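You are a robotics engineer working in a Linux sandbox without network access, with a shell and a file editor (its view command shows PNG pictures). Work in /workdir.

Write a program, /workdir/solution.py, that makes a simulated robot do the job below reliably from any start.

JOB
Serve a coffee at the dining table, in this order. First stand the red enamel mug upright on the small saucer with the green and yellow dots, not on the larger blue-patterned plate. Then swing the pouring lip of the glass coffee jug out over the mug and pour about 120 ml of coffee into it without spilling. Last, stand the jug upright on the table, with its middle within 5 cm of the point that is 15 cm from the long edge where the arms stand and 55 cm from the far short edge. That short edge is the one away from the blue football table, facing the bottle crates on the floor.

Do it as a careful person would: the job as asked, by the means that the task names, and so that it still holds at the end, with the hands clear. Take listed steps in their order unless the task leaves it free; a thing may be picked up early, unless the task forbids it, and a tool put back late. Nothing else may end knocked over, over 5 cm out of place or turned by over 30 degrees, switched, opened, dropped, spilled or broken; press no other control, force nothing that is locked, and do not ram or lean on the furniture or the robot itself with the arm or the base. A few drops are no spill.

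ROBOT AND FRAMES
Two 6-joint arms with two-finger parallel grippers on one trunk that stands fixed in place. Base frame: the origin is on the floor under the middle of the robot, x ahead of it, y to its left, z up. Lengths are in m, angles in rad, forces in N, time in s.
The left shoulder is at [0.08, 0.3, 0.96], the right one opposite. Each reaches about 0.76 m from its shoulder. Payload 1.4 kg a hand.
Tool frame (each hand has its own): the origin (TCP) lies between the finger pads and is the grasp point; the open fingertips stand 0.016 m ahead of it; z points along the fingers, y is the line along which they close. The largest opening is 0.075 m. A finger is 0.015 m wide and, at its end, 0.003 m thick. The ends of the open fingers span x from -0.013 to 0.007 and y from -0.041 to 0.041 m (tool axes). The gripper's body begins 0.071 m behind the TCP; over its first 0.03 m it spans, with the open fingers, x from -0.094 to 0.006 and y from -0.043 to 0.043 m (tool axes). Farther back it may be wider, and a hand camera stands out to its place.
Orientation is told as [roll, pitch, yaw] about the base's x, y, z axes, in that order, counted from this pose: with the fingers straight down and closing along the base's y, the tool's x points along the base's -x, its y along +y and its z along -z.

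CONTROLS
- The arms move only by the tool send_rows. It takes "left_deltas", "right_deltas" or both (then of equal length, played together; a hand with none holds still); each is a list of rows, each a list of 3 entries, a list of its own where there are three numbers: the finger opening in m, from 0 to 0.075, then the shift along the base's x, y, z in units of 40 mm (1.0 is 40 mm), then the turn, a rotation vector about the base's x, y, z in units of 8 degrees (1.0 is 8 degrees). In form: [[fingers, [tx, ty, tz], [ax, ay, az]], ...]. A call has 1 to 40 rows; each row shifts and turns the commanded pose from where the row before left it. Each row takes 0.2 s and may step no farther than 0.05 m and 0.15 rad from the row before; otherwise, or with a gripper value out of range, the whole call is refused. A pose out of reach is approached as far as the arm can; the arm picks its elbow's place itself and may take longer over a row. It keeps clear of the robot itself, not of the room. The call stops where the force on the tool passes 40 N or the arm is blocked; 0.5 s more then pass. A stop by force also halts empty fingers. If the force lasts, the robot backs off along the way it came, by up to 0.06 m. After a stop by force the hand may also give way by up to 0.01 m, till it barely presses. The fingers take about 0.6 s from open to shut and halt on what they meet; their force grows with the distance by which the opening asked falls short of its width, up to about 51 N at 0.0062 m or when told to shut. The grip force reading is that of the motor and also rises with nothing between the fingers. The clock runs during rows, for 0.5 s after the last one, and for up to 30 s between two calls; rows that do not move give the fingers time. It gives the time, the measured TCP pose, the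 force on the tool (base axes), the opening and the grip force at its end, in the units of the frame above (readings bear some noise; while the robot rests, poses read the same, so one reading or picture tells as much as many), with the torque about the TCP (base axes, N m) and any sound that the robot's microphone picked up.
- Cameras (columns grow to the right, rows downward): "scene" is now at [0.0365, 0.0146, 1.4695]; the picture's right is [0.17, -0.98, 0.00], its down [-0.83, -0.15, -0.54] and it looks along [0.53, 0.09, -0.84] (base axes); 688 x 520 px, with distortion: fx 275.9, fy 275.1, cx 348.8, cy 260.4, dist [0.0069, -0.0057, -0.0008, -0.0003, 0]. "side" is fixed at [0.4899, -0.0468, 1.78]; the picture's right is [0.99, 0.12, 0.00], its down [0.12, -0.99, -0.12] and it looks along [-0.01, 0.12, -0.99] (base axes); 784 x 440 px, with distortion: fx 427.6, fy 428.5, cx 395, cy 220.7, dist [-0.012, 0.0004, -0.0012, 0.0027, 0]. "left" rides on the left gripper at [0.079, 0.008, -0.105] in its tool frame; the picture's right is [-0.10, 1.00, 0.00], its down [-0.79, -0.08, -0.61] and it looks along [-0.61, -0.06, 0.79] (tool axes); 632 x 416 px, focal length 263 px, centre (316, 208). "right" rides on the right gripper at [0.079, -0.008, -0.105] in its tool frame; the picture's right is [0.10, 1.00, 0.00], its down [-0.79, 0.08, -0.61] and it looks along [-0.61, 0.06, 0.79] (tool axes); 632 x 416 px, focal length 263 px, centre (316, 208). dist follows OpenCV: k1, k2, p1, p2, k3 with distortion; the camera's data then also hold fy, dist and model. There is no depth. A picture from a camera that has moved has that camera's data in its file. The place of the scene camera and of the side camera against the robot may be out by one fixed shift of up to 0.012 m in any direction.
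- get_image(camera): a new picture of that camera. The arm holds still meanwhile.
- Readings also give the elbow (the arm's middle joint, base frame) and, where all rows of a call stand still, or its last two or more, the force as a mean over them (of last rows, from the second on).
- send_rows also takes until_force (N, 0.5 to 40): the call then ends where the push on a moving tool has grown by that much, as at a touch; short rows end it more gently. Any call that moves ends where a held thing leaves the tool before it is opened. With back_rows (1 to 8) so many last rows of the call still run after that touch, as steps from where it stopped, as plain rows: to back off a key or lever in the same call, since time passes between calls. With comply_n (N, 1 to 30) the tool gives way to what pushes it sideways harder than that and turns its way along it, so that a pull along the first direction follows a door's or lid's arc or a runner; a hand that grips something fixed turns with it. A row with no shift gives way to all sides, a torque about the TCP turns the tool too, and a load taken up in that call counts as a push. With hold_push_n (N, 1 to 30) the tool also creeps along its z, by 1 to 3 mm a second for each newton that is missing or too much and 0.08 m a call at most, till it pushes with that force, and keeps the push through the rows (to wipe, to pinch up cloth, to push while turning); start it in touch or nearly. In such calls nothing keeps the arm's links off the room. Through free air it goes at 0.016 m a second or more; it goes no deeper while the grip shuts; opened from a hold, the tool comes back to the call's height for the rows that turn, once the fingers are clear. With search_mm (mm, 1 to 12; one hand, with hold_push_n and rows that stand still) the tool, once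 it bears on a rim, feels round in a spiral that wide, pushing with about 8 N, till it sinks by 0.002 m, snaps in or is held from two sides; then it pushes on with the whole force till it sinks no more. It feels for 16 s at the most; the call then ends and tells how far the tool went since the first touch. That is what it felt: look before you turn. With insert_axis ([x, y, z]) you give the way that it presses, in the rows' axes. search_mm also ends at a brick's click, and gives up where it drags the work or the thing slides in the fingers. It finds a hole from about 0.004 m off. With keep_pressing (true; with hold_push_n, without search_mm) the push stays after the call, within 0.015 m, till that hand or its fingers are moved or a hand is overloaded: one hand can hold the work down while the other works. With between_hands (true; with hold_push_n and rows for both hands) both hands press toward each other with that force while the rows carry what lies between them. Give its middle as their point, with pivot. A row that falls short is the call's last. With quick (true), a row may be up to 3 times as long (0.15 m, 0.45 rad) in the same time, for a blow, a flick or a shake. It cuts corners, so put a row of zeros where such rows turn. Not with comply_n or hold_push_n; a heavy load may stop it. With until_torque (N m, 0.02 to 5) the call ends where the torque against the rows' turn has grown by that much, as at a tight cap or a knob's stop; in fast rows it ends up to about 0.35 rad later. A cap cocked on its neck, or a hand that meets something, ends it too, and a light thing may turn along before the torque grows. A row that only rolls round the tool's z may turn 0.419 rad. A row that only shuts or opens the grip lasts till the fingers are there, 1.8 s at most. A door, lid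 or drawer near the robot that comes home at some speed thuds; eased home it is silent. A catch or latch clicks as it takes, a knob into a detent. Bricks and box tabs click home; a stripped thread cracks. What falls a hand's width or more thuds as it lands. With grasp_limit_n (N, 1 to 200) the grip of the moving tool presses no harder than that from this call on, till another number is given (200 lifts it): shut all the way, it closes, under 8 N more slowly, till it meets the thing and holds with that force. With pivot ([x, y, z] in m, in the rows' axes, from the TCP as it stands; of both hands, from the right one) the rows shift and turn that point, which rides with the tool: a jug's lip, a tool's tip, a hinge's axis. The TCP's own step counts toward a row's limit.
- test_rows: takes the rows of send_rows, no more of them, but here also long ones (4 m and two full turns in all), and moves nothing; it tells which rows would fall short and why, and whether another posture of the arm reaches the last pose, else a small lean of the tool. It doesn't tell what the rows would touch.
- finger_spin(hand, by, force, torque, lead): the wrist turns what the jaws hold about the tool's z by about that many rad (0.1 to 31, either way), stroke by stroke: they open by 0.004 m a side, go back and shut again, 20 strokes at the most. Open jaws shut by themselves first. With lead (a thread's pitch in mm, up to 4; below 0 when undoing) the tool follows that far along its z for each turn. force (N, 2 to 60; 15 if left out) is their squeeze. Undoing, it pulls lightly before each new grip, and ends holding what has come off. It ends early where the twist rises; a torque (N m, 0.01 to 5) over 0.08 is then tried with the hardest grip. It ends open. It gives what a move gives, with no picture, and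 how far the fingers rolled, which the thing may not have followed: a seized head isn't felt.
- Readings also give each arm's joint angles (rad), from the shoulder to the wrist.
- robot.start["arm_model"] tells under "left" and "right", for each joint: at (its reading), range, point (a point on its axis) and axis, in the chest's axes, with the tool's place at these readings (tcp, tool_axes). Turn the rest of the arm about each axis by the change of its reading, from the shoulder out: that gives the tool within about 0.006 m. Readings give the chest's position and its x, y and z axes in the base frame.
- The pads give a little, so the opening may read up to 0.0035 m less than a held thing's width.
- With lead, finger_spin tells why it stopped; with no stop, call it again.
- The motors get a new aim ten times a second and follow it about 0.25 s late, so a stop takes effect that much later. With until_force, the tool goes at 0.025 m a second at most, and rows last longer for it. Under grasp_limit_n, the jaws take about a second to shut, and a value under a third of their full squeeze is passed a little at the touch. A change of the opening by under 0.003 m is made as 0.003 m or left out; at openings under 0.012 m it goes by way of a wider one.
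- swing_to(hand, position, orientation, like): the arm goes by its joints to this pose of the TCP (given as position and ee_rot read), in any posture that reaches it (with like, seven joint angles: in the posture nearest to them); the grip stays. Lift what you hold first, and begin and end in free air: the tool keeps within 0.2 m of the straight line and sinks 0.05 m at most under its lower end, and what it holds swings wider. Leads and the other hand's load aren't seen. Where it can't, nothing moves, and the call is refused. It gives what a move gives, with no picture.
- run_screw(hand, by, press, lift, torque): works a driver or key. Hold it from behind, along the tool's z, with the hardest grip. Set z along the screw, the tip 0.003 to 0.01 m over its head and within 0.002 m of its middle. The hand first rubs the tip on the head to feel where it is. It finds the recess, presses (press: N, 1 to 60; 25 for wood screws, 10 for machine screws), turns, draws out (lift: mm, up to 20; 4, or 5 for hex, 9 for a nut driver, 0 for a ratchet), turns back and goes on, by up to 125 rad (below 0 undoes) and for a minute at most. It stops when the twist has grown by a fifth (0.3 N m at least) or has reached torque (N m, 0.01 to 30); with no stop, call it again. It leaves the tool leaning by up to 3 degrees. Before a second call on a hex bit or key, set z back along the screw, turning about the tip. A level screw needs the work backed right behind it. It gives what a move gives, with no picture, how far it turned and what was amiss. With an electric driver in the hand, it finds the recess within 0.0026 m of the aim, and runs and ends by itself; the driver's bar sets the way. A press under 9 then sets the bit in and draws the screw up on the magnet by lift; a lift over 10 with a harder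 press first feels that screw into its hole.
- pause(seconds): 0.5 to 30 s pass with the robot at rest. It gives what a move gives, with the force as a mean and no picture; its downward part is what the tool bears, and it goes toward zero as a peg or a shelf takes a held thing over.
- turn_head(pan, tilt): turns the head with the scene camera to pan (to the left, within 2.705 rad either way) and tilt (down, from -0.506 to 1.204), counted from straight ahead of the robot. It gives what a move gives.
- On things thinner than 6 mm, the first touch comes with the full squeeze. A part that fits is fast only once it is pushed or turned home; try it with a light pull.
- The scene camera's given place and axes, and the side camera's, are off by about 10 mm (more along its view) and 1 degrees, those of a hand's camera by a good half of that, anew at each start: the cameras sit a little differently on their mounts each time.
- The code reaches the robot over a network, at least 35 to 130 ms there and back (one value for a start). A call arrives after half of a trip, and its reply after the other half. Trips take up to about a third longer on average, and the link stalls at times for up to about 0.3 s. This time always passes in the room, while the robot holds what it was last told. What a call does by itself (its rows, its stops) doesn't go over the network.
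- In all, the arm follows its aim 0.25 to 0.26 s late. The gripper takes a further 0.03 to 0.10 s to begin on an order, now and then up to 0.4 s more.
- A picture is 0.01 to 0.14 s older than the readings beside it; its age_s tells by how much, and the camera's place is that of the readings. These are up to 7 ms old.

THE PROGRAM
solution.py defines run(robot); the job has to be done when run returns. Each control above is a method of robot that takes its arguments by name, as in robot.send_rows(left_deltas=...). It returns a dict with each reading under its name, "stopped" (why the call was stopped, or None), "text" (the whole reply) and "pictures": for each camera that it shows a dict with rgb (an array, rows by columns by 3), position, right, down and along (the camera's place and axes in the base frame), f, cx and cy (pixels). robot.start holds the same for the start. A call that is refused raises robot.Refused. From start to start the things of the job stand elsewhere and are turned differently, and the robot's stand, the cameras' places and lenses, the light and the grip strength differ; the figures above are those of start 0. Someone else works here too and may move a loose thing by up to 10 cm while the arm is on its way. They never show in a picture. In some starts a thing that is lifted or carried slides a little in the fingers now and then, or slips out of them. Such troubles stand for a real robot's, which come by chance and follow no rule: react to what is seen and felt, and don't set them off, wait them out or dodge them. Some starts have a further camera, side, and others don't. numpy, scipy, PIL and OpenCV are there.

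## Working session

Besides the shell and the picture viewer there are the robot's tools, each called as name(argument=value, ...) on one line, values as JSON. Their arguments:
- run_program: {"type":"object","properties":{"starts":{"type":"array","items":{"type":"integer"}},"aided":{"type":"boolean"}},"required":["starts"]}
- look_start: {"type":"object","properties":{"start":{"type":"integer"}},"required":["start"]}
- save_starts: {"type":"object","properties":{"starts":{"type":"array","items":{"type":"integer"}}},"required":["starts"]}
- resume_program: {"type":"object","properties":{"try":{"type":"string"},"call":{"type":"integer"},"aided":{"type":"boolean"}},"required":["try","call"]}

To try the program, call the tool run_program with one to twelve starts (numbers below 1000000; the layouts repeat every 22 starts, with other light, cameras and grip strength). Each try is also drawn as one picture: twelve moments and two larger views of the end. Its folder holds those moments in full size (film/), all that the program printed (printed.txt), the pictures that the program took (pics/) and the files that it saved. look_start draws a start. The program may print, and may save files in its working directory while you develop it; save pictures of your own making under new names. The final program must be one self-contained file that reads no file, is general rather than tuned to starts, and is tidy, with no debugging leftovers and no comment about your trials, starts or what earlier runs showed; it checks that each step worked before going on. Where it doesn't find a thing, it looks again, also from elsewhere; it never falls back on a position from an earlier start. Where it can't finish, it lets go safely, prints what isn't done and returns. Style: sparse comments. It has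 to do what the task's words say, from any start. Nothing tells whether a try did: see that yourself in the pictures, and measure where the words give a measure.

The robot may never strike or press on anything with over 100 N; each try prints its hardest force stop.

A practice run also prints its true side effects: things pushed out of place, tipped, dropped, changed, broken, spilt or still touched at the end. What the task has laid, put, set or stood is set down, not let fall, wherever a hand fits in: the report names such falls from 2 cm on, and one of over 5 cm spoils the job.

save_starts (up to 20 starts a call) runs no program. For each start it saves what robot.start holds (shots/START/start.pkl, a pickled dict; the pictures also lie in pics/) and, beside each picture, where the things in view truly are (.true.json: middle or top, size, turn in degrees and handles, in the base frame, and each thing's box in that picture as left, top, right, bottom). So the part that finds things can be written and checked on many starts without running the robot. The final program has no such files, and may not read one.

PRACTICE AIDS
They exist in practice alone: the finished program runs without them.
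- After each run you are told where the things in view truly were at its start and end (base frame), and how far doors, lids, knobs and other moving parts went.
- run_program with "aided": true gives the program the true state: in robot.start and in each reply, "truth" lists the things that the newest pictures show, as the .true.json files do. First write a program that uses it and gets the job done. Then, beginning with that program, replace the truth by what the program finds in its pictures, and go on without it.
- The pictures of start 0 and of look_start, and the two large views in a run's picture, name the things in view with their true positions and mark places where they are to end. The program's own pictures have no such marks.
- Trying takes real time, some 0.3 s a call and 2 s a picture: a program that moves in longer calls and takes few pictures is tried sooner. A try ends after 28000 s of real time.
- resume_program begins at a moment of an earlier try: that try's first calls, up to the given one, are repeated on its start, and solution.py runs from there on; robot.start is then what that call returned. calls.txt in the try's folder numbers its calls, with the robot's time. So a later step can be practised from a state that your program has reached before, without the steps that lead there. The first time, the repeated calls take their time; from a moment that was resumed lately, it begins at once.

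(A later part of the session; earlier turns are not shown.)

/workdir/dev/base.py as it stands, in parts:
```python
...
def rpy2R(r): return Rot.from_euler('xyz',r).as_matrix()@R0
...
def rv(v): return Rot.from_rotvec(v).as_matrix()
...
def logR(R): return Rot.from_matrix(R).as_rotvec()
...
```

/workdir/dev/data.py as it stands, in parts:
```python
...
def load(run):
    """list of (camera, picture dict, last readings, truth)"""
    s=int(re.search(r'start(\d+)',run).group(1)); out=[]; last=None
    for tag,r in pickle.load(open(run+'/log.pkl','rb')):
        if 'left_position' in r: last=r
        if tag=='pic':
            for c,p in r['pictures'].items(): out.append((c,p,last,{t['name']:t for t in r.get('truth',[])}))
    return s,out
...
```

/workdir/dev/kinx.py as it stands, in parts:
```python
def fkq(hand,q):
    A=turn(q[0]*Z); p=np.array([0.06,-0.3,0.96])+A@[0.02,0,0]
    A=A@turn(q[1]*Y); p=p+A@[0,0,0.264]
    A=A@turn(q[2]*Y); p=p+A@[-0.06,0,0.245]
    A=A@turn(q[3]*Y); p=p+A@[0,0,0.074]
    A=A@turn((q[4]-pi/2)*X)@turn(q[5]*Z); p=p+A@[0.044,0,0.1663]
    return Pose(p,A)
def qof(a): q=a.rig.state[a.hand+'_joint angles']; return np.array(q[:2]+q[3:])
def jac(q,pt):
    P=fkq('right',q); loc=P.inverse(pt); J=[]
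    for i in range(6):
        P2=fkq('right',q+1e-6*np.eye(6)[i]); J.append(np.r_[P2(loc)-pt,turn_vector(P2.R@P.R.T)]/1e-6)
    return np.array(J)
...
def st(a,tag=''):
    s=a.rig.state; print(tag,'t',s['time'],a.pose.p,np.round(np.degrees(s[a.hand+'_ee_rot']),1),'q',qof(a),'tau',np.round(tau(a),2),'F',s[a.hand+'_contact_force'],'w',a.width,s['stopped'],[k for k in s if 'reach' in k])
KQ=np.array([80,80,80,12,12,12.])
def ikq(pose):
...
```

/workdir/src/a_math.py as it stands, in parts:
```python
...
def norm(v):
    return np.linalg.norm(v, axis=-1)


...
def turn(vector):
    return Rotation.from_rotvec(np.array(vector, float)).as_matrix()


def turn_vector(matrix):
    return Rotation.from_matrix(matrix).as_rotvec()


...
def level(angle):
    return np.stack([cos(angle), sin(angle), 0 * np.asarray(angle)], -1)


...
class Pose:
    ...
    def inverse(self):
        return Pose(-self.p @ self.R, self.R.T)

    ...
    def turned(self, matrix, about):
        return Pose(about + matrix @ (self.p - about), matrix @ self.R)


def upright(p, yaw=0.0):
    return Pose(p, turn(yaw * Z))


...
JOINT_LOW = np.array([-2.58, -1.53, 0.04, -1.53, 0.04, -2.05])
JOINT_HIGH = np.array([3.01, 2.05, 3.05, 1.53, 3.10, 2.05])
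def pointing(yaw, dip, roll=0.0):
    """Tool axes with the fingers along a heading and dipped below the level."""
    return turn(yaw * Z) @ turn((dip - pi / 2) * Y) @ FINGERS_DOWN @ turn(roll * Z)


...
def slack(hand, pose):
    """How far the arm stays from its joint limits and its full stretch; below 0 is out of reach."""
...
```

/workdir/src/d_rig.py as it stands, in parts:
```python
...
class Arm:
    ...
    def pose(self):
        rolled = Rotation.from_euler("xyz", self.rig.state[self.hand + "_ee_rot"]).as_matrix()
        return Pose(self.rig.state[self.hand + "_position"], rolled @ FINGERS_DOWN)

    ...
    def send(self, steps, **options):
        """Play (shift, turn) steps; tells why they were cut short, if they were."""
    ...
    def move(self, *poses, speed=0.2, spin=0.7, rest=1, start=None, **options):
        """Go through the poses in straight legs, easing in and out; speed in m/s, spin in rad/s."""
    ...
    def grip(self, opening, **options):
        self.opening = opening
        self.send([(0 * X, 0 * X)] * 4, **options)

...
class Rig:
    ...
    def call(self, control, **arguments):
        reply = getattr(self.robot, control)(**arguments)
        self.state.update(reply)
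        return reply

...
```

```bash
cd /workdir && head -42 runs/009_start1/printed.txt
```

```text
--- 85 z
0 0.058 0.046 [ 0.     0.266 -0.348  0.037 -0.     0.005] [ 0.1  0.3  0.7  0.9 -0.   0. ] [3.5, -0.2, -0.6]
1 0.059 0.039 [ 0.     0.275 -0.357  0.045 -0.     0.005] [-0.6  1.3  1.9  1.9  0.2 -0. ] [7.7, 1.3, -0.1]
2 0.059 0.041 [ 0.     0.285 -0.38   0.055 -0.     0.005] [-0.1  0.5  1.2  1.3 -0.   0. ] [5.8, 0.2, -0.9]
3 0.058 0.038 [ 0.     0.296 -0.408  0.073 -0.     0.003] [ 0.1  1.4  2.2  2.2 -0.1  0.1] [8.9, -0.3, -0.6]
4 0.063 0.035 [ 0.     0.319 -0.428  0.076 -0.     0.003] [-0.2 -0.7 -1.5 -1.6  0.   0.1] [-6.5, 0.3, 1.0]
5 0.068 0.033 [ 0.     0.328 -0.427  0.065 -0.     0.003] [-0.4  2.3  2.3  1.5  0.1 -0. ] [6.8, 0.8, 2.4]
6 0.073 0.033 [ 0.     0.338 -0.425  0.054 -0.     0.003] [-0.4  3.9  3.2  1.7  0.1 -0. ] [8.0, 0.9, 5.4]
7 0.078 0.033 [ 0.     0.349 -0.427  0.044 -0.     0.003] [-0.   3.7  2.9  1.3 -0.   0.1] [6.6, -0.1, 5.6]
8 0.083 0.031 [ 0.     0.37  -0.446  0.047 -0.     0.003] [-0.1  4.7  3.2  1.   0.  -0. ] [5.8, 0.3, 8.2]
9 0.089 0.031 [ 0.     0.381 -0.448  0.035  0.002  0.003] [-0.2  5.1  2.7  0.   0.1  0. ] [2.1, 0.3, 10.4]
10 0.094 0.031 [ 0.002  0.392 -0.448  0.026  0.002  0.003] [-0.1  4.5  2.2 -0.2  0.1  0. ] [0.9, 0.2, 9.6]
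11 0.099 0.029 [ 0.002  0.406 -0.453  0.019  0.002  0.003] [-0.1  6.7  3.9  0.5  0.   0. ] [4.6, 0.1, 12.8]
12 0.105 0.029 [ 0.002  0.417 -0.453  0.008  0.002  0.003] [-0.1  6.8  3.7  0.2  0.1 -0. ] [3.5, 0.2, 13.5]
13 0.11 0.029 [ 0.002  0.427 -0.453 -0.001  0.002  0.003] [-0.2  7.7  3.9 -0.1  0.1 -0. ] [2.5, 0.5, 16.0]
14 0.115 0.03 [ 0.002  0.434 -0.449 -0.015  0.004  0.003] [-0.2  6.3  1.4 -2.5  0.1 -0. ] [-7.7, 0.4, 16.8]
15 0.121 0.032 [ 0.002  0.444 -0.448 -0.028  0.004  0.003] [ 0.   7.3  1.8 -2.8  0.   0. ] [-8.4, -0.1, 19.3]
16 0.126 0.034 [ 0.     0.449 -0.435 -0.046  0.004  0.003] [-0.1  8.2  2.2 -2.9  0.1  0. ] [-8.1, 0.2, 21.1]
17 0.131 0.035 [ 0.002  0.454 -0.427 -0.061  0.005  0.003] [-0.1  8.2  2.4 -2.6  0.1 -0. ] [-7.1, 0.2, 20.8]
18 0.137 0.036 [ 0.002  0.462 -0.421 -0.076  0.005  0.003] [ 0.3 10.6  4.3 -1.7  0.  -0. ] [-2.4, -0.5, 24.2]
19 0.142 0.036 [ 0.002  0.471 -0.42  -0.087  0.005  0.003] [ 0.2 10.   2.9 -3.2  0.   0. ] [-9.0, -0.4, 25.3]
20 0.148 0.037 [ 0.002  0.476 -0.408 -0.105  0.005  0.003] [ 0.2 11.2  3.9 -2.8  0.   0. ] [-6.5, -0.4, 27.1]
21 0.153 0.041 [ 0.002  0.478 -0.394 -0.124  0.007  0.003] [ 0.  12.1  3.9 -3.3  0.1  0. ] [-8.5, -0.1, 29.7]
22 0.158 0.042 [ 0.002  0.479 -0.374 -0.148  0.007  0.003] [ 0.2 12.6  4.5 -2.9  0.1  0.1] [-6.7, -0.6, 30.1]
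stopped in row 4 (right hand): the arm was blocked (hand on something outside); the commanded pose is now the measured one
--- 35 z
0 0.032 0.083 [ 0.01   0.046 -0.012  0.048  0.023 -0.003] [ 0.2  2.4 -0.2  0.6  0.4 -0.1] [-6.8, -0.4, 7.2]
1 0.038 0.104 [ 0.01   0.051 -0.015  0.064  0.023 -0.006] [ 0.7  2.9 -0.2  0.8  0.3 -0.1] [-8.3, -1.5, 8.5]
2 0.044 0.124 [ 0.01   0.054 -0.013  0.082  0.027 -0.008] [ 0.5  3.  -0.1  0.9  0.4 -0.1] [-8.3, -1.0, 8.7]
3 0.051 0.143 [ 0.01   0.057 -0.007  0.093  0.027 -0.012] [ 0.3  3.5  0.1  1.2  0.5 -0.2] [-8.4, -0.6, 9.6]
4 0.057 0.157 [ 0.006  0.065 -0.007  0.099  0.016 -0.008] [ 0.   4.2  0.1  1.2  0.4 -0.1] [-9.6, 0.5, 12.4]
5 0.063 0.177 [ 0.003  0.073 -0.01   0.113  0.004  0.002] [ 0.3  5.6  0.7  1.7  0.1 -0. ] [-10.2, 0.3, 15.5]
6 0.069 0.195 [ 0.003  0.081 -0.008  0.12  -0.005  0.014] [ 0.5  5.9  0.8  1.6 -0.2  0.1] [-9.9, 0.3, 16.4]
7 0.076 0.217 [-0.001  0.089 -0.01   0.133 -0.019  0.02 ] [-0.3  6.1  0.6  1.6  0.   0.2] [-11.1, 1.9, 17.4]
8 0.085 0.239 [ 0.001  0.094 -0.002  0.145 -0.014  0.016] [-0.1  6.5  0.9  1.7 -0.   0.1] [-10.5, 1.5, 18.3]
9 0.093 0.264 [-0.001  0.101 -0.002  0.164 -0.01   0.013] [-0.   6.9  0.8  1.8 -0.   0.1] [-11.8, 1.4, 19.8]
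10 0.102 0.291 [ 0.001  0.103  0.002  0.185 -0.005  0.008] [ 0.2  7.8  1.5  2.3  0.  -0. ] [-11.4, 1.0, 21.1]
11 0.11 0.31 [ 0.001  0.111 -0.001  0.2   -0.001  0.006] [ 0.5  7.9  1.2  2.3 -0.   0. ] [-12.7, 0.4, 21.8]
12 0.118 0.338 [0.001 0.113 0.004 0.223 0.006 0.001] [ 0.3  8.5  1.6  2.5  0.1 -0.1] [-12.5, 0.7, 23.1]
13 0.126 0.359 [ 0.001  0.12   0.     0.238  0.009 -0.005] [ 0.6  8.3  1.5  2.5  0.  -0.1] [-12.6, 0.1, 22.7]
14 0.135 0.386 [ 0.003  0.122  0.004  0.26   0.014 -0.01 ] [ 0.2  8.8  1.8  2.8  0.3 -0.1] [-13.0, 0.6, 23.5]
15 0.143 0.411 [ 0.005  0.127  0.008  0.276  0.023 -0.013] [ 0.5  9.7  2.2  3.2  0.2 -0.2] [-13.5, 0.0, 25.3]
```

```bash
cd /workdir && cat > dev/e5.py <<'E'
def main(robot):
    rig=Rig(robot); L,Rt=rig.left,rig.right; Rt.opening=0
    g=Rt.pose; q=qof(Rt); com=g.p+[0,0.06,-0.05]; st(Rt,'start'); S=dict(c=g,up=False)
    top=fkq('right',q+9.5*jac(q,com)[:,2]/KQ)@fkq('right',q).inverse@g+0.02*Z
    def play(tag,steps):
        if not S['up']:
            s=Rt.move(top,speed=0.06,rest=0); S['c']=top; S['up']=not s; print('   lift',s,Rt.pose.p,np.round(norm(Rt.pose.p-top.p),3))
        if steps is None: rig.call('pause',seconds=3); s=rig.state['stopped']
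        else:
            s=Rt.send(steps); S['c']=S['c']+sum(a for a,b in steps)
        print(tag,s,Rt.pose.p,np.round(norm(Rt.pose.p-S['c'].p),3),np.round(ikq(S['c'])-qof(Rt),3),rig.state['right_contact_force'])
        if s: S['up']=False
    z=(0*X,0*X)
    play('pause',None)
    for n in (2,3,4,6,12): play(f'rest {n}',[z]*n)
    for v in (0.02,0.01,0.005,0.002): play(f'move {v}',[(0.2*v*X,0*X)]*8+[(-0.2*v*X,0*X)]*8)
    for v in (0.1,0.04,0.015): play(f'roll {v}',[(0*X,0.2*v*X)]*8+[(0*X,-0.2*v*X)]*8)
    Rt.move(Rt.pose,speed=0.03); Rt.grip(0.045); Rt.move(Rt.pose@Pose(-0.06*Z))
    for dip,roll,x in ((35,pi/2,0.58),(65,0,0.56)):
        g=Pose([x,-0.33,0.785],pointing(0,rad(dip),roll)); Rt.opening=0
        Rt.move(Rt.pose+0.05*Z-0.03*Y,g+0.08*Z); Rt.move(g,speed=0.08); c=g; print('---',dip)
        for i in range(30):
            n=c+(-(0.05 if i==0 else 0.006)*Z)
            s=Rt.move(n,start=c,speed=0.031,rest=8); c=n; P=Rt.pose
            if s: print(s); break
            print(i,np.round(norm(P.p-c.p),3),np.round(norm(turn_vector(P.R@c.R.T)),3),np.round(ikq(c)-qof(Rt),3),rig.state['right_contact_force'])
        Rt.move(Rt.pose+0.1*Z)
E
./mk e5
```

```text
(no output)
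```

resume_program(try="007_start1", call=25, aided=true)

```text
start 1: the program crashed; ended at 83 s after 17 calls; force stops 0; side effects: coffee maker jug tipped; coffee maker jug is still touched; picture: runs/010_start1/film.png
truly, at the start (base frame, m): enamel mug middle [0.534, 0.272, 0.799], turned 64.0 degrees; painted saucer middle [0.551, 0.085, 0.772], turned -96.0 degrees; coffee jug middle [0.558, -0.121, 0.812], turned -1.0 degrees; dining table top [0.9, -0.05, 0.76], turned 0.0 degrees; four-six domino middle [0.623, -0.425, 0.765], turned 146.0 degrees; blank-one domino middle [0.628, -0.506, 0.765], turned -111.0 degrees; six-six domino middle [0.702, -0.414, 0.765], turned -169.0 degrees; one-three domino middle [0.71, -0.498, 0.765], turned 95.0 degrees; green chilli sauce bottle middle [0.781, 0.28, 0.837], turned -90.0 degrees; one-two domino middle [0.636, -0.586, 0.765], turned 72.0 degrees; blank-two domino middle [0.785, -0.418, 0.765], turned 143.0 degrees; blue-rimmed glass middle [0.725, 0.57, 0.818], turned 10.0 degrees; two-five domino middle [0.713, -0.583, 0.765], turned 116.0 degrees
truly, at the end (base frame, m): enamel mug middle [0.568, 0.093, 0.807], turned 42.0 degrees; painted saucer middle [0.551, 0.085, 0.772], turned -96.0 degrees; coffee jug middle [0.538, -0.125, 0.849], turned -1.0 degrees; dining table top [0.9, -0.05, 0.76], turned 0.0 degrees; palm basket middle [0.781, 0.05, 0.796], turned 0.0 degrees; tostada middle [0.781, 0.05, 0.783], turned 180.0 degrees; tostada middle [0.781, 0.05, 0.779], turned 0.0 degrees; tostada middle [0.781, 0.05, 0.775], turned 36.0 degrees; four-six domino middle [0.623, -0.425, 0.765], turned 146.0 degrees; tostada middle [0.781, 0.05, 0.771], turned -144.0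 degrees; tostada middle [0.781, 0.05, 0.767], turned 144.0 degrees; green chilli sauce bottle middle [0.781, 0.28, 0.837], turned -90.0 degrees; six-six domino middle [0.702, -0.414, 0.765], turned -169.0 degrees; blank-one domino middle [0.628, -0.506, 0.765], turned -111.0 degrees; blank-two domino middle [0.785, -0.418, 0.765], turned 143.0 degrees; one-three domino middle [0.71, -0.498, 0.765], turned 95.0 degrees
start t 37.3 [ 0.5589 -0.1564  0.8597] [ 76.3   1.  -91.2] q [ 0.295  0.738  2.311 -1.229  1.873  1.663] tau [ 0.13 -0.47 -0.72 -0.26  0.01 -0.07] F [-1.6, -0.8, -0.5] w 0.017 None []
   lift None [ 0.5602 -0.157   0.889 ] 0.09
pause None [ 0.5614 -0.1569  0.8902] 0.089 [ 0.002 -0.048 -0.048 -0.172 -0.009  0.082] [-0.6, -0.8, -9.4]
rest 2 None [ 0.5614 -0.1569  0.8904] 0.089 [ 0.002 -0.048 -0.046 -0.172 -0.009  0.082] [0.5, 0.2, -8.6]
rest 3 None [ 0.5615 -0.1569  0.8905] 0.088 [ 0.002 -0.048 -0.046 -0.172 -0.009  0.082] [-1.0, 0.8, -9.9]
rest 4 None [ 0.5616 -0.1568  0.8907] 0.088 [ 0.002 -0.048 -0.046 -0.172 -0.009  0.082] [-0.7, -0.1, -8.9]
rest 6 None [ 0.5617 -0.157   0.8911] 0.088 [ 0.002 -0.048 -0.046 -0.172 -0.009  0.082] [0.3, 0.2, -8.4]
rest 12 None [ 0.5618 -0.1569  0.8914] 0.088 [ 0.002 -0.048 -0.046 -0.172 -0.009  0.082] [-0.3, 0.4, -9.5]
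move 0.02 None [ 0.5659 -0.1563  0.89  ] 0.088 [ 0.005 -0.053 -0.027 -0.19  -0.002  0.08 ] [5.2, 1.3, -7.1]
move 0.01 None [ 0.5648 -0.1567  0.8901] 0.088 [ 0.007 -0.051 -0.031 -0.192 -0.002  0.08 ] [6.9, 1.5, -12.8]
move 0.005 None [ 0.5654 -0.1563  0.8916] 0.087 [ 0.005 -0.05  -0.031 -0.186 -0.002  0.08 ] [4.5, 0.6, -8.1]
move 0.002 None [ 0.5652 -0.1563  0.8916] 0.087 [ 0.005 -0.05  -0.031 -0.186 -0.002  0.08 ] [3.1, 0.7, -8.4]
roll 0.1 None [ 0.5651 -0.1558  0.8967] 0.082 [ 0.002 -0.05  -0.034 -0.164 -0.012  0.071] [3.3, 0.8, -8.2]
roll 0.04 None [ 0.5648 -0.1562  0.8953] 0.083 [ 0.004 -0.05  -0.036 -0.169 -0.01   0.066] [3.4, 2.3, -7.6]
roll 0.015 None [ 0.5649 -0.1566  0.8954] 0.083 [ 0.004 -0.048 -0.036 -0.169 -0.009  0.068] [1.0, 1.0, -8.4]
Traceback (most recent call last):
  File "solution.py", line 447, in run
    try: main(spy)
         ~~~~^^^^^
  File "solution.py", line 502, in main
    Rt.move(Rt.pose+0.05*Z-0.03*Y,g+0.08*Z); Rt.move(g,speed=0.08); c=g; print('---',dip)
            ~~~~~~~~~~~~~~^~~~~~~
TypeError: unsupported operand type(s) for -: 'Pose' and 'float'
```

```bash
cd /workdir && cat > dev/e6.py <<'E'
def main(robot):
    rig=Rig(robot); Rt=rig.right; Rt.opening=0
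    for dip,roll,x,mode in ((35,pi/2,0.58,'z'),(60,0,0.56,'z'),(35,pi/2,0.58,'q'),(35,pi/2,0.58,'j2')):
        g=Pose([x,-0.31,0.785],pointing(0,rad(dip),roll))
        Rt.move(Rt.pose+0.04*Z,g+0.08*Z); Rt.move(g+(-0.01*Z),speed=0.08); c=g+(-0.01*Z); print('---',dip,mode,slack('right',g))
        for i in range(30):
            d=0.04 if i==0 else 0.005
            if mode=='z': n=c+(-d*Z)
            elif mode=='j2': n=fkq('right',ikq(c)+np.array([0,d/0.5,0,0,0,0]))
            else:
                q=ikq(c); dq=-jac(q,c.p)[:,2]/KQ; n=fkq('right',q+dq*d/abs(jac(q,c.p)[:,2]@dq))
            P0=Rt.pose; s=Rt.move(n,start=c,speed=0.031,rest=8); c=n; P=Rt.pose
            if s: print(s,'would be',np.round(norm(P0.p-c.p),3),np.round(norm(turn_vector(P0.R@c.R.T)),3),np.round(ikq(c)-ikq(P0),3)); break
            print(i,np.round(norm(P.p-c.p),3),np.round(norm(turn_vector(P.R@c.R.T)),3),np.round(ikq(c)-qof(Rt),3),rig.state['right_contact_force'],np.round(1000*norm(P.p-P0.p),1))
        Rt.move(Rt.pose+0.1*Z)
E
./mk e6
```

```text
(no output)
```

run_program(starts=[1], aided=true)

```text
start 1: the program ran to its end; ended at 152 s after 60 calls; force stops 3, the hardest at 42 N; side effects: none; picture: runs/011_start1/film.png
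truly, at the start (base frame, m): enamel mug middle [0.534, 0.272, 0.799], turned 64.0 degrees; painted saucer middle [0.551, 0.085, 0.772], turned -96.0 degrees; coffee jug middle [0.558, -0.121, 0.812], turned -1.0 degrees; dining table top [0.9, -0.05, 0.76], turned 0.0 degrees; four-six domino middle [0.623, -0.425, 0.765], turned 146.0 degrees; blank-one domino middle [0.628, -0.506, 0.765], turned -111.0 degrees; six-six domino middle [0.702, -0.414, 0.765], turned -169.0 degrees; one-three domino middle [0.71, -0.498, 0.765], turned 95.0 degrees; green chilli sauce bottle middle [0.781, 0.28, 0.837], turned -90.0 degrees; one-two domino middle [0.636, -0.586, 0.765], turned 72.0 degrees; blank-two domino middle [0.785, -0.418, 0.765], turned 143.0 degrees; blue-rimmed glass middle [0.725, 0.57, 0.818], turned 10.0 degrees; two-five domino middle [0.713, -0.583, 0.765], turned 116.0 degrees
truly, at the end (base frame, m): enamel mug middle [0.534, 0.272, 0.799], turned 64.0 degrees; painted saucer middle [0.551, 0.085, 0.772], turned -96.0 degrees; coffee jug middle [0.558, -0.121, 0.812], turned -1.0 degrees; dining table top [0.9, -0.05, 0.76], turned 0.0 degrees; four-six domino middle [0.623, -0.425, 0.765], turned 146.0 degrees; six-six domino middle [0.702, -0.414, 0.765], turned -169.0 degrees; blank-one domino middle [0.628, -0.506, 0.765], turned -111.0 degrees; blank-two domino middle [0.785, -0.418, 0.765], turned 143.0 degrees; one-three domino middle [0.71, -0.498, 0.765], turned 95.0 degrees; three-four domino middle [0.786, -0.5, 0.765], turned 100.0 degrees; one-two domino middle [0.636, -0.586, 0.765], turned 72.0 degrees; three-three domino middle [0.864, -0.417, 0.765], turned 149.0 degrees; two-five domino middle [0.713, -0.583, 0.765], turned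 116.0 degrees; blank-three domino middle [0.785, -0.577, 0.765], turned 155.0 degrees; one-four domino middle [0.865, -0.499, 0.765], turned 102.0 degrees; blank-blank domino middle [0.952, -0.406, 0.765], turned 126.0 degrees
34  0.257  0.06  -0.044] [-6.5, -0.4, 17.3] 0.5
13 0.128 0.403 [ 0.001  0.092  0.037  0.272  0.066 -0.046] [-7.5, 1.3, 18.5] 0.5
stopped in row 10 (right hand): the arm was blocked (hand on something outside); the commanded pose is now the measured one would be 0.136 0.425 [ 0.002  0.098  0.04   0.283  0.07  -0.047]
--- 35 j2 0.5597355988640624
0 0.044 0.131 [ 0.001  0.042  0.003  0.085  0.016 -0.007] [-7.5, -0.6, 10.5] 6.7
1 0.049 0.147 [ 0.001  0.047  0.003  0.096  0.018 -0.009] [-7.4, -1.1, 10.2] 0.9
2 0.054 0.16 [ 0.001  0.054  0.004  0.105  0.018 -0.013] [-8.5, -1.3, 11.4] 0.7
3 0.06 0.179 [ 0.001  0.057  0.003  0.119  0.021 -0.016] [-9.1, -1.9, 13.7] 0.6
4 0.065 0.196 [ 0.003  0.058  0.009  0.129  0.028 -0.018] [-11.1, -1.0, 14.2] 1.0
5 0.07 0.213 [ 0.007  0.061  0.01   0.142  0.035 -0.018] [-11.3, -0.8, 13.2] 0.5
6 0.075 0.23 [ 0.007  0.064  0.01   0.154  0.039 -0.018] [-11.6, -1.7, 15.3] 0.9
7 0.081 0.246 [ 0.008  0.068  0.011  0.166  0.046 -0.018] [-11.4, -1.6, 16.8] 0.4
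8 0.086 0.26 [ 0.007  0.073  0.013  0.175  0.044 -0.025] [-11.6, -3.1, 16.4] 0.9
9 0.09 0.279 [ 0.008  0.074  0.013  0.192  0.049 -0.023] [-11.8, -1.6, 16.7] 0.8
10 0.095 0.3 [ 0.008  0.075  0.012  0.211  0.049 -0.027] [-12.0, -1.5, 18.0] 0.9
11 0.101 0.311 [ 0.008  0.082  0.014  0.214  0.049 -0.028] [-14.3, -2.4, 19.4] 0.6
12 0.106 0.326 [ 0.008  0.088  0.014  0.223  0.051 -0.025] [-14.4, -1.1, 21.0] 0.2
13 0.111 0.337 [ 0.008  0.096  0.015  0.228  0.049 -0.025] [-14.0, -2.1, 22.2] 0.5
14 0.116 0.352 [ 0.008  0.101  0.013  0.239  0.049 -0.021] [-15.4, -1.5, 25.2] 0.6
15 0.121 0.37 [ 0.007  0.107  0.014  0.247  0.048 -0.016] [-15.6, -1.7, 25.4] 0.4
16 0.126 0.387 [ 0.007  0.112  0.014  0.26   0.046 -0.011] [-16.3, -0.6, 26.8] 1.0
17 0.132 0.405 [ 0.007  0.115  0.015  0.275  0.044 -0.006] [-17.4, -0.7, 27.9] 0.6
18 0.137 0.422 [ 0.005  0.12   0.015  0.285  0.042 -0.004] [-18.0, 0.2, 28.8] 0.6
19 0.142 0.438 [0.005 0.125 0.017 0.296 0.039 0.001] [-17.2, -0.3, 29.7] 0.9
20 0.147 0.456 [0.003 0.128 0.019 0.306 0.037 0.005] [-20.1, 0.3, 31.1] 0.7
21 0.15 0.466 [0.003 0.13  0.019 0.315 0.035 0.008] [-19.0, 0.7, 32.1] 2.9
22 0.153 0.481 [0.003 0.131 0.019 0.327 0.034 0.013] [-19.5, 1.6, 32.8] 2.4
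23 0.158 0.493 [0.001 0.137 0.021 0.332 0.03  0.013] [-19.6, 0.4, 33.1] 0.5
stopped in row 2 (right hand): the force on the tool passed its limit at 42 N (the readings are from after the stop); the commanded pose is now the measured one would be 0.164 0.503 [0.001 0.148 0.02  0.332 0.03  0.015]
```

```bash
cd /workdir && grep -B3 -A1 '^stopped' runs/011_start1/printed.txt | cut -c1-260
```

```text
--- 35 z 0.5597355988640624
stopped in row 7 (right hand): the force on the tool passed its limit at 40 N (the readings are from after the stop); the commanded pose is now the measured one would be 0.041 0.004 [-0.003  0.152 -0.051 -0.103 -0.004 -0.005]
--- 60 z 1.1433164960607893
--
3 0.056 0.004 [ 0.002  0.122  0.037 -0.163  0.003  0.004] [-16.1, -0.3, 28.7] 0.5
4 0.061 0.006 [ 0.002  0.133  0.039 -0.175  0.003  0.004] [-17.9, 0.3, 30.7] 0.4
5 0.064 0.011 [ 0.002  0.139  0.042 -0.193  0.003  0.004] [-20.3, -0.1, 32.2] 2.3
stopped in row 3 (right hand): the force on the tool passed its limit at 40 N (the readings are from after the stop); the commanded pose is now the measured one would be 0.069 0.011 [ 0.002  0.154  0.039 -0.204  0.002  0.004]
--- 35 q 0.5597355988640624
--
11 0.114 0.361 [ 0.001  0.08   0.031  0.247  0.053 -0.042] [-6.3, 0.4, 17.3] 0.4
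12 0.121 0.381 [ 0.001  0.086  0.034  0.257  0.06  -0.044] [-6.5, -0.4, 17.3] 0.5
13 0.128 0.403 [ 0.001  0.092  0.037  0.272  0.066 -0.046] [-7.5, 1.3, 18.5] 0.5
stopped in row 10 (right hand): the arm was blocked (hand on something outside); the commanded pose is now the measured one would be 0.136 0.425 [ 0.002  0.098  0.04   0.283  0.07  -0.047]
--- 35 j2 0.5597355988640624
--
21 0.15 0.466 [0.003 0.13  0.019 0.315 0.035 0.008] [-19.0, 0.7, 32.1] 2.9
22 0.153 0.481 [0.003 0.131 0.019 0.327 0.034 0.013] [-19.5, 1.6, 32.8] 2.4
23 0.158 0.493 [0.001 0.137 0.021 0.332 0.03  0.013] [-19.6, 0.4, 33.1] 0.5
stopped in row 2 (right hand): the force on the tool passed its limit at 42 N (the readings are from after the stop); the commanded pose is now the measured one would be 0.164 0.503 [0.001 0.148 0.02  0.332 0.03  0.015]
```

```bash
cd /workdir && cat > dev/feas2.py <<'E'
import json,itertools
exec(open('src/a_math.py').read()+open('dev/kinx.py').read())
np.set_printoptions(precision=3,suppress=True,linewidth=220)
LAY=json.load(open('dev/layouts.json'))
def chain(q):
    pts=[];ax=[]
    A=turn(q[0]*Z); pts.append(np.array([0.06,-0.3,0.96])); ax.append(Z); p=pts[0]+A@[0.02,0,0]
    for i,l in ((1,[0,0,.264]),(2,[-.06,0,.245]),(3,[0,0,.074])):
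        pts.append(p); ax.append(A[:,1]); A=A@turn(q[i]*Y); p=p+A@l
    pts+= [p,p]; ax.append(A[:,0]); A=A@turn((q[4]-pi/2)*X); ax.append(A[:,2])
    return np.array(pts),np.array(ax)
def judge(T,com,W=9.5):
    s=slack('right',T)
    if s<0: return s,0.2
    q=ikq(T); pts,ax=chain(q); dq=W*np.cross(ax,com-pts)[:,2]/KQ
    c=fkq('right',q+dq); qc=q+dq
    return min(s,(qc-JOINT_LOW).min(),(JOINT_HIGH-qc).min(),(qc[2]-.24)),norm(c.p-T.p)
def gripC(dip,psi): return Pose([-0.102,0,0.052],pointing(-pi/2+psi,dip))@Pose(0.008*Z)
def gripA(dip,psi=0): return Pose([-0.068,0,0.0945],pointing(-pi/2,dip,pi/2))
def gripB(dip,psi=0): return Pose([-0.09,0,0.08],pointing(0,dip))
def pourpose(S,az,th,h=0.045,back=0.02):
    R=turn(az*Z)@turn(th*Y); lip=np.array([*S[:2],0.846+h])-back*level(az)
    return Pose(lip-R@[0.046,0,0.105],R)
def goal(l):
    t=l['dining table']; return upright(t['centre'],rad(t['yaw']))([-0.23,-0.13,0])
if __name__=='__main__':
  for name,G in [(f'C {d} {p}',gripC(rad(d),rad(p))) for d in (30,40,50,60) for p in (-20,0,20,40)]+[(f'A {d}',gripA(rad(d))) for d in (15,30,45)]+[(f'B {d}',gripB(rad(d))) for d in (0,20,40)]:
    res=[]
    for k,l in LAY.items():
        S=l['painted saucer']['centre']; best=[]
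        for az in range(20,200,10):
            r=[judge(J@G,J([0.02*th/60,0,0.04]),9.5-(th>60)) for th in (35,50,68) for J in [pourpose(S,rad(az),rad(th),0.045+max(0,50-th)*.0008)]]
            s=min(x[0] for x in r); d=max(x[1] for x in r)
            best.append((d+(s<0.1)*(1-s),az,s))
        res.append(min(best))
    res=np.array(res); print(name,'fail',(res[:,0]>1).sum(),'dev',np.round(1000*np.sort(res[res[:,0]<1,0])[[0,-4,-2,-1]]) if (res[:,0]<1).sum()>4 else '','az',res[res[:,0]<1,1].astype(int))
E
python3 dev/feas2.py
```

```text
C 30 -20 fail 0 dev [55. 63. 64. 72.] az [ 90  90  80  90 100  90  90  90  80  90  90 110  90  90  90  90  90  90  90 190  90  90]
C 30 0 fail 0 dev [52. 73. 75. 93.] az [ 90  90  70  80 110  90  90  80  70  90  90 100  80  80  90  80  80  80  80  70  70  80]
C 30 20 fail 1 dev [44. 80. 89. 90.] az [ 80  90  60  70 100  90  80  60 100  90  80  80  70  90  80  70  70  70  50  50  80]
C 30 40 fail 4 dev [55. 80. 81. 82.] az [ 80  60  70 120  90  70 120  80 110  70 120  80  70  70  70  50  50  90]
C 40 -20 fail 1 dev [45. 67. 67. 69.] az [100 100  90  90 100 100 100  90 100 100 110 100 100 100 100  90  90  90  80  80 100]
C 40 0 fail 1 dev [46. 73. 83. 84.] az [ 90 100  70  80 110 100  90  80 110 100 100  90  80 100  90  80  80  80  70  70  90]
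C 40 20 fail 3 dev [45. 76. 81. 82.] az [ 90 110  70  80 100 100  70 110  90 100  80 100  90  80  80  80  60  60 100]
C 40 40 fail 10 dev [49. 65. 67. 71.] az [ 90  80  80  80 100  90 110  90  80  80  60  60]
C 50 -20 fail 3 dev [47. 67. 68. 68.] az [110 110  90 100 110 110 100 110 120 110 100 110 110 100 100 100  90  90 110]
C 50 0 fail 3 dev [40. 70. 71. 77.] az [100 120  80  90 110 110  90 110 110 110  90 110 100  90  90  90  80  70 110]
C 50 20 fail 6 dev [ 42.  71.  73. 991.] az [100  90  90 120 120  90 110  90 120 110 100  90  90  70  70 120]
C 50 40 fail 11 dev [42. 59. 59. 61.] az [110 100 100 100 110 110 110 100 100  70  70]
C 60 -20 fail 10 dev [ 45.  57.  59. 973.] az [110 100 110 100 130 110 110 110 110 110 100 100]
C 60 0 fail 11 dev [35. 54. 56. 59.] az [110 100 100 100 120 110 110 100 100  80  80]
C 60 20 fail 11 dev [36. 56. 57. 58.] az [120 100 110 110 120 110 110 100 110  80  80]
C 60 40 fail 18 dev  az [130 110  80  80]
A 15 fail 0 dev [48. 87. 88. 98.] az [ 80  80  60  70  90  80  80  80 160  80  80 190  80  70  80  70  70 170  70 170 170  80]
A 30 fail 0 dev [53. 89. 91. 99.] az [ 90  90  70  80 100  90  90  90  80  90  90 100  90  80  90  90  80  80  80 180 180  90]
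A 45 fail 1 dev [60. 84. 93. 94.] az [100 100  80  90 110 100 100  80 110 100 100 100  90 100  90  90  90  90 190  80 100]
B 0 fail 11 dev [40. 70. 75. 86.] az [60 50 60 50 80 60 40 60 60 70 70]
B 20 fail 22 dev  az []
B 40 fail 22 dev  az []
```

```bash
cd /workdir && cat > /tmp/b.py <<'E'
import sys; sys.path.insert(0,'dev')
from base import *
L=pickle.load(open('runs/007_start1/log.pkl','rb'))
def meas(i): d=L[i][1]; return np.array(d['right_position']),rpy2R(d['right_ee_rot'])
p,R=meas(19)
for i in (21,22,23,25):
    for o,t,a in L[i][1]['args']['right_deltas']: p=p+np.array(t)*.04; R=rv(np.radians(8)*np.array(a))@R
print(list(p),list(logR(R)))
E
python3 /tmp/b.py; cat > dev/e5.py <<E
def main(robot):
    rig=Rig(robot); L,Rt=rig.left,rig.right; Rt.opening=0
    p,r=$(python3 /tmp/b.py | sed 's/np.float64//g; s/\] \[/],[/')
    c=Pose(p,turn(r)); g=Rt.pose
    def cmd(T,W=9):
        q=ikq(T); com=T(g.inverse(g.p+[0,0.066,-0.05])); return fkq('right',q+W*jac(q,com)[:,2]/KQ)
    for i,(dx,dy,dd) in enumerate([(0,0,0),(0.02,0,0),(0.04,0,0),(0.06,0,0),(0.08,0,0),(0.10,0,0),(0.12,0,0),(0.14,0,0),(0.16,-0.01,0),(0.18,-0.02,0),(0.2,-0.03,0),(0.22,-0.04,0),(0.22,-0.04,5),(0.22,-0.04,10),(0.22,-0.04,15)]):
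        T=g.turned(turn(-rad(dd)*Y),g.p)+np.array([dx,dy,0.025]); n=cmd(T)
        for k in range(3):
            if k: n=c+np.array([0,0,0.004*(-1)**k])
            s=Rt.move(n,start=c,speed=0.05,rest=3); c=n; P=Rt.pose
            print(i,s,P.p,np.round(norm(P.p-c.p),3),np.round(norm(turn_vector(P.R@c.R.T)),3),np.round(ikq(c)-qof(Rt),3),rig.state['right_contact_force'],rig.state.get('right_mean force'),round(slack('right',c),2))
            if s: return
E
./mk e5
```

```text
[np.float64(0.557584247056494), np.float64(-0.15688240879056314), np.float64(0.8524000000000002)] [np.float64(1.404741565057539), np.float64(1.3883283436290832), np.float64(1.0485938980979512)]
```

resume_program(try="007_start1", call=25, aided=true)

```text
start 1: the program ran to its end; ended at 44 s after 2 calls; force stops 0; side effects: coffee maker jug is still touched; picture: runs/012_start1/film.png
truly, at the start (base frame, m): enamel mug middle [0.534, 0.272, 0.799], turned 64.0 degrees; painted saucer middle [0.551, 0.085, 0.772], turned -96.0 degrees; coffee jug middle [0.558, -0.121, 0.812], turned -1.0 degrees; dining table top [0.9, -0.05, 0.76], turned 0.0 degrees; four-six domino middle [0.623, -0.425, 0.765], turned 146.0 degrees; blank-one domino middle [0.628, -0.506, 0.765], turned -111.0 degrees; six-six domino middle [0.702, -0.414, 0.765], turned -169.0 degrees; one-three domino middle [0.71, -0.498, 0.765], turned 95.0 degrees; green chilli sauce bottle middle [0.781, 0.28, 0.837], turned -90.0 degrees; one-two domino middle [0.636, -0.586, 0.765], turned 72.0 degrees; blank-two domino middle [0.785, -0.418, 0.765], turned 143.0 degrees; blue-rimmed glass middle [0.725, 0.57, 0.818], turned 10.0 degrees; two-five domino middle [0.713, -0.583, 0.765],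 turned 116.0 degrees
truly, at the end (base frame, m): enamel mug middle [0.568, 0.093, 0.807], turned 42.0 degrees; painted saucer middle [0.551, 0.085, 0.772], turned -96.0 degrees; coffee jug middle [0.549, -0.128, 0.813], turned 6.0 degrees; dining table top [0.9, -0.05, 0.76], turned 0.0 degrees; four-six domino middle [0.623, -0.425, 0.765], turned 146.0 degrees; six-six domino middle [0.702, -0.414, 0.765], turned -169.0 degrees; palm basket middle [0.781, 0.05, 0.796], turned 0.0 degrees; tostada middle [0.781, 0.05, 0.783], turned 180.0 degrees; tostada middle [0.781, 0.05, 0.779], turned 0.0 degrees; tostada middle [0.781, 0.05, 0.775], turned 36.0 degrees; tostada middle [0.781, 0.05, 0.771], turned -144.0 degrees; tostada middle [0.781, 0.05, 0.767], turned 144.0 degrees; green chilli sauce bottle middle [0.781, 0.28, 0.837], turned -90.0 degrees; blank-two domino middle [0.785, -0.418, 0.765], turned 143.0 degrees; blank-one domino middle [0.628, -0.506, 0.765], turned -111.0 degrees; one-three domino middle [0.71, -0.498, 0.765], turned 95.0 degrees
0 None [ 0.5616 -0.1564  0.897 ] 0.084 0.273 [ 0.002 -0.054 -0.042 -0.155 -0.005  0.064] [-1.7, -0.3, -9.4] [-0.46, -0.28, -10.21] 0.19
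0 stopped in row 4 (right hand): the arm was blocked; the commanded pose is now the measured one [ 0.5524 -0.1614  0.862 ] 0.116 0.412 [ 0.004 -0.054 -0.051 -0.268 -0.019  0.098] [1.5, 0.2, -0.5] [-1.63, -0.56, -5.25] 0.18
```

```bash
cd /workdir && cat > dev/e6.py <<'E'
def main(robot):
    rig=Rig(robot); Rt=rig.right; Rt.opening=0
    for dip,roll,x,mode,back,rest in ((35,pi/2,0.58,'j2',0.002,3),(35,pi/2,0.58,'j2',0.004,3),(35,pi/2,0.58,'j2',0.004,0),(35,pi/2,0.58,'j5',0.004,3),(35,pi/2,0.58,'j5',0.004,0)):
        g=Pose([x,-0.31,0.79],pointing(0,rad(dip),roll))
        Rt.move(Rt.pose+0.04*Z,g+0.08*Z); Rt.move(g+(-0.005*Z),speed=0.04); c=g+(-0.005*Z); print('---',dip,mode,back,rest); last=None
        for i in range(24):
            d=0.03 if i==0 else -back if i%2 else 0.008+back
            n=fkq('right',ikq(c)+(np.array([0,d/0.5,0,0,0,0]) if mode=='j2' else np.array([0,d/0.5*.3,d/.35*.15,d/0.2*.55,0,0])))
            P0=Rt.pose; s=Rt.move(n,start=c,speed=0.031,rest=rest); c=n; P=Rt.pose
            if s: print(last); print(s[:60],d,'would be',np.round(norm(P0.p-c.p),3),np.round(norm(turn_vector(P0.R@c.R.T)),3),np.round(ikq(c)-ikq(P0),3)); break
            last=f"{i} {norm(P.p-c.p):.3f} {norm(turn_vector(P.R@c.R.T)):.3f} {np.round(ikq(c)-qof(Rt),3)} {norm(rig.state['right_contact_force']):.1f} {1000*norm(P.p-P0.p):.1f}"
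        else: print(last)
        Rt.move(Rt.pose+0.1*Z,start=Rt.pose if s else c)
E
./mk e6
```

```text
(no output)
```

run_program(starts=[1], aided=true)

```text
start 1: the program ran to its end; ended at 195 s after 122 calls; force stops 1, the hardest at 40 N; side effects: none; picture: runs/013_start1/film.png
truly, at the start (base frame, m): enamel mug middle [0.534, 0.272, 0.799], turned 64.0 degrees; painted saucer middle [0.551, 0.085, 0.772], turned -96.0 degrees; coffee jug middle [0.558, -0.121, 0.812], turned -1.0 degrees; dining table top [0.9, -0.05, 0.76], turned 0.0 degrees; four-six domino middle [0.623, -0.425, 0.765], turned 146.0 degrees; blank-one domino middle [0.628, -0.506, 0.765], turned -111.0 degrees; six-six domino middle [0.702, -0.414, 0.765], turned -169.0 degrees; one-three domino middle [0.71, -0.498, 0.765], turned 95.0 degrees; green chilli sauce bottle middle [0.781, 0.28, 0.837], turned -90.0 degrees; one-two domino middle [0.636, -0.586, 0.765], turned 72.0 degrees; blank-two domino middle [0.785, -0.418, 0.765], turned 143.0 degrees; blue-rimmed glass middle [0.725, 0.57, 0.818], turned 10.0 degrees; two-five domino middle [0.713, -0.583, 0.765], turned 116.0 degrees
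truly, at the end (base frame, m): enamel mug middle [0.534, 0.272, 0.799], turned 64.0 degrees; painted saucer middle [0.551, 0.085, 0.772], turned -96.0 degrees; coffee jug middle [0.558, -0.121, 0.812], turned -1.0 degrees; dining table top [0.9, -0.05, 0.76], turned 0.0 degrees; four-six domino middle [0.623, -0.425, 0.765], turned 146.0 degrees; six-six domino middle [0.702, -0.414, 0.765], turned -169.0 degrees; blank-one domino middle [0.628, -0.506, 0.765], turned -111.0 degrees; one-three domino middle [0.71, -0.498, 0.765], turned 95.0 degrees; blank-two domino middle [0.785, -0.418, 0.765], turned 143.0 degrees; one-two domino middle [0.636, -0.586, 0.765], turned 72.0 degrees; three-four domino middle [0.786, -0.5, 0.765], turned 100.0 degrees; two-five domino middle [0.713, -0.583, 0.765], turned 116.0 degrees; three-three domino middle [0.864, -0.417, 0.765], turned 149.0 degrees; blank-three domino middle [0.785, -0.577, 0.765], turned 155.0 degrees; one-four domino middle [0.865, -0.499, 0.765], turned 102.0 degrees; green chilli sauce bottle middle [0.781, 0.28, 0.837], turned -90.0 degrees
--- 35 j2 0.002 3
21 0.103 0.315 [ 0.01   0.087  0.014  0.213  0.053 -0.03 ] 26.1 0.1
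stopped in row 4 (right hand): the force on the tool passed  0.01 would be 0.113 0.335 [ 0.011  0.106  0.013  0.215  0.053 -0.029]
--- 35 j2 0.004 3
23 0.111 0.328 [ 0.014  0.094  0.029  0.201  0.065 -0.02 ] 24.4 0.3
--- 35 j2 0.004 0
23 0.108 0.332 [ 0.012  0.097  0.006  0.227  0.056 -0.021] 25.4 0.3
--- 35 j5 0.004 3
15 0.077 0.230 [ 0.003  0.059  0.03   0.144  0.011 -0.014] 6.8 0.6
stopped in row 7 (right hand): the arm was blocked (hand on  0.012 would be 0.09 0.276 [ 0.004  0.066  0.035  0.176  0.013 -0.014]
--- 35 j5 0.004 0
17 0.086 0.269 [ 0.008  0.044  0.049  0.176  0.025 -0.018] 11.8 0.1
stopped in row 4 (right hand): the arm was blocked (hand on  0.012 would be 0.1 0.314 [ 0.009  0.051  0.053  0.211  0.026 -0.018]
```

```bash
cd /workdir && cat > dev/feas3.py <<'E'
exec(open('dev/feas2.py').read().split("if __name__")[0])
def gripA(dip,psi):
    R=pointing(-pi/2,dip,pi/2); return Pose([-0.07,0,0.0945],R@turn(psi*Y))
def ev(G):
    res=[];pick=[];put=[]
    for k,l in LAY.items():
        S=l['painted saucer']['centre']; best=[]
        for az in range(50,150,10):
            r=[judge(J@G,J([0.02*th/60,0,0.04]),9.5-(th>60)) for th in (30,50,68) for J in [pourpose(S,rad(az),rad(th),0.045+max(0,50-th)*.0008)]]
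            s=min(x[0] for x in r); d=max(x[1] for x in r)
            best.append((d+(s<0.1)*(1-s),az,s))
        res.append(min(best))
        for P,out in ((l['coffee jug']['centre'],pick),(goal(l),put)):
            best=[]
            for az in range(40,170,15):
                J=upright([*P[:2],0.76],rad(az)); s,d=judge(J@G,J([0,0,0.04])); s=min(s,slack('right',J@G@Pose(-0.06*Z))); best.append((d+(s<0.1)*(1-s),az,s))
            out.append(min(best))
    return [np.array(x) for x in (res,pick,put)]
if __name__=='__main__':
  for name,G in [(f'A {d} {p}',gripA(rad(d),rad(p))) for d in (20,30,40) for p in (-40,-25,-10,10,25)]+[(f'C {d} {p}',gripC(rad(d),rad(p))) for d in (25,35) for p in (-30,-15,0)]:
    out=ev(G); print(name,np.round(G.up,2),*[f"| fail {(r[:,0]>1).sum()} dev {np.round(1000*np.sort(r[r[:,0]<1,0])[[0,-4,-2,-1]]) if (r[:,0]<1).sum()>4 else ''} az {np.percentile(r[:,1],[10,50,90])}" for r in out])
E
python3 dev/feas3.py
```

```text
Traceback (most recent call last):
  File "/workdir/dev/feas3.py", line 21, in <module>
    out=ev(G); print(name,np.round(G.up,2),*[f"| fail {(r[:,0]>1).sum()} dev {np.round(1000*np.sort(r[r[:,0]<1,0])[[0,-4,-2,-1]]) if (r[:,0]<1).sum()>4 else ''} az {np.percentile(r[:,1],[10,50,90])}" for r in out])
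  File "/workdir/dev/feas3.py", line 13, in ev
    for P,out in ((l['coffee jug']['centre'],pick),(goal(l),put)):
                                                    ~~~~^^^
  File "<string>", line 25, in goal
KeyError: 'centre'
```

```bash
cd /workdir && python3 -c "
import json; print(json.load(open('dev/layouts.json'))['0']['dining table'])"; sed -i "s/upright(t\['centre'\]/upright(t['top']/" dev/feas2.py; python3 dev/feas3.py
```

```text
{'name': 'dining table', 'top': [0.813, 0.177, 0.76], 'size': [0.76, 1.36], 'yaw': 45.0}
A 20 -40 [-0.64 -0.72 -0.26] | fail 22 dev  az [140. 140. 140.] | fail 0 dev [37. 87. 91. 97.] az [160. 160. 160.] | fail 0 dev [ 54.  98.  98. 121.] az [160. 160. 160.]
A 20 -25 [-0.42 -0.85 -0.31] | fail 19 dev  az [131. 140. 140.] | fail 0 dev [39. 77. 90. 96.] az [145. 160. 160.] | fail 0 dev [ 50.  97.  98. 123.] az [145. 145. 160.]
A 20 -10 [-0.17 -0.93 -0.34] | fail 0 dev [65. 89. 91. 93.] az [70. 80. 90.] | fail 0 dev [40. 76. 85. 95.] az [130. 145. 160.] | fail 0 dev [ 51.  84.  85. 123.] az [130. 145. 145.]
A 20 10 [ 0.17 -0.93 -0.34] | fail 0 dev [ 64.  86.  99. 107.] az [60. 70. 80.] | fail 0 dev [40. 80. 83. 90.] az [115. 115. 130.] | fail 0 dev [ 51.  79.  80. 120.] az [115. 115. 130.]
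A 20 25 [ 0.42 -0.85 -0.31] | fail 0 dev [ 59.  95.  99. 106.] az [130. 130. 140.] | fail 0 dev [39. 71. 78. 78.] az [100.  107.5 115. ] | fail 0 dev [ 49.  78.  79. 105.] az [100. 100. 115.]
A 30 -40 [-0.64 -0.66 -0.38] | fail 22 dev  az [140. 140. 140.] | fail 0 dev [40. 88. 92. 97.] az [160. 160. 160.] | fail 0 dev [ 56.  98.  99. 117.] az [160. 160. 160.]
A 30 -25 [-0.42 -0.78 -0.45] | fail 12 dev [ 95. 109. 111. 111.] az [111. 135. 140.] | fail 0 dev [41. 86. 90. 96.] az [145. 160. 160.] | fail 0 dev [ 53.  97.  97. 127.] az [145. 145. 160.]
A 30 -10 [-0.17 -0.85 -0.49] | fail 0 dev [73. 88. 95. 97.] az [ 80.  90. 100.] | fail 0 dev [43. 85. 89. 95.] az [130.  145.  158.5] | fail 0 dev [ 54.  96.  96. 120.] az [130. 130. 145.]
A 30 10 [ 0.17 -0.85 -0.49] | fail 0 dev [ 69.  99. 102. 113.] az [61. 80. 90.] | fail 0 dev [44. 81. 84. 90.] az [115. 115. 130.] | fail 0 dev [ 55.  91.  91. 117.] az [115. 115. 115.]
A 30 25 [ 0.42 -0.78 -0.45] | fail 1 dev [64. 92. 98. 99.] az [120. 130. 140.] | fail 0 dev [44. 80. 83. 89.] az [100. 100. 115.] | fail 0 dev [ 55.  80.  91. 119.] az [100. 100. 115.]
A 40 -40 [-0.64 -0.59 -0.49] | fail 22 dev  az [140. 140. 140.] | fail 0 dev [42. 88. 91. 96.] az [160. 160. 160.] | fail 1 dev [58. 87. 97. 97.] az [160. 160. 160.]
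A 40 -25 [-0.42 -0.69 -0.58] | fail 4 dev [ 88. 101. 105. 106.] az [110. 120. 140.] | fail 0 dev [ 41.  87.  95. 102.] az [145. 160. 160.] | fail 1 dev [53. 84. 94. 95.] az [145. 145. 160.]
A 40 -10 [-0.17 -0.75 -0.63] | fail 0 dev [75. 88. 93. 97.] az [ 90. 100. 109.] | fail 0 dev [43. 84. 91. 93.] az [130. 145. 160.] | fail 0 dev [ 54.  93.  93. 121.] az [115.  130.  143.5]
A 40 10 [ 0.17 -0.75 -0.63] | fail 1 dev [ 71.  95. 100. 101.] az [ 71.  90. 109.] | fail 0 dev [46. 80. 87. 89.] az [100. 115. 130.] | fail 0 dev [ 56.  88.  89. 124.] az [100. 115. 115.]
A 40 25 [ 0.42 -0.69 -0.58] | fail 3 dev [66. 87. 88. 89.] az [110. 120. 130.] | fail 0 dev [47. 80. 82. 88.] az [100. 100. 115.] | fail 0 dev [ 57.  89.  89. 115.] az [ 85. 100. 100.]
C 25 -30 [-0.45 -0.78 -0.42] | fail 8 dev [ 73.  90. 100. 101.] az [110. 125. 140.] | fail 0 dev [37. 78. 84. 84.] az [ 55.  70. 160.] | fail 1 dev [52. 79. 82. 82.] az [ 41.5  55.  160. ]
C 25 -15 [-0.23 -0.88 -0.42] | fail 0 dev [57. 70. 71. 72.] az [80. 85. 90.] | fail 0 dev [39. 78. 85. 85.] az [ 40. 145. 160.] | fail 0 dev [ 50.  82.  83. 108.] az [ 40. 130. 145.]
C 25 0 [ 0.   -0.91 -0.42] | fail 0 dev [60. 70. 76. 90.] az [70. 80. 89.] | fail 0 dev [40. 81. 85. 89.] az [115. 130. 145.] | fail 0 dev [ 51.  82.  82. 109.] az [ 41.5 130.  130. ]
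C 35 -30 [-0.41 -0.71 -0.57] | fail 2 dev [66. 75. 75. 96.] az [100. 105. 130.] | fail 0 dev [36. 75. 82. 82.] az [ 40.  70. 160.] | fail 1 dev [51. 77. 80. 80.] az [40. 55. 97.]
C 35 -15 [-0.21 -0.79 -0.57] | fail 0 dev [54. 75. 77. 84.] az [ 80.  90. 100.] | fail 0 dev [38. 77. 84. 84.] az [ 40. 130. 160.] | fail 1 dev [51. 79. 82. 82.] az [ 40.  55. 145.]
C 35 0 [ 0.   -0.82 -0.57] | fail 0 dev [54. 73. 84. 97.] az [ 71.  90. 100.] | fail 0 dev [40. 84. 85. 85.] az [ 47.5 130.  158.5] | fail 0 dev [ 52.  84.  84. 114.] az [ 43. 115. 130.]
```

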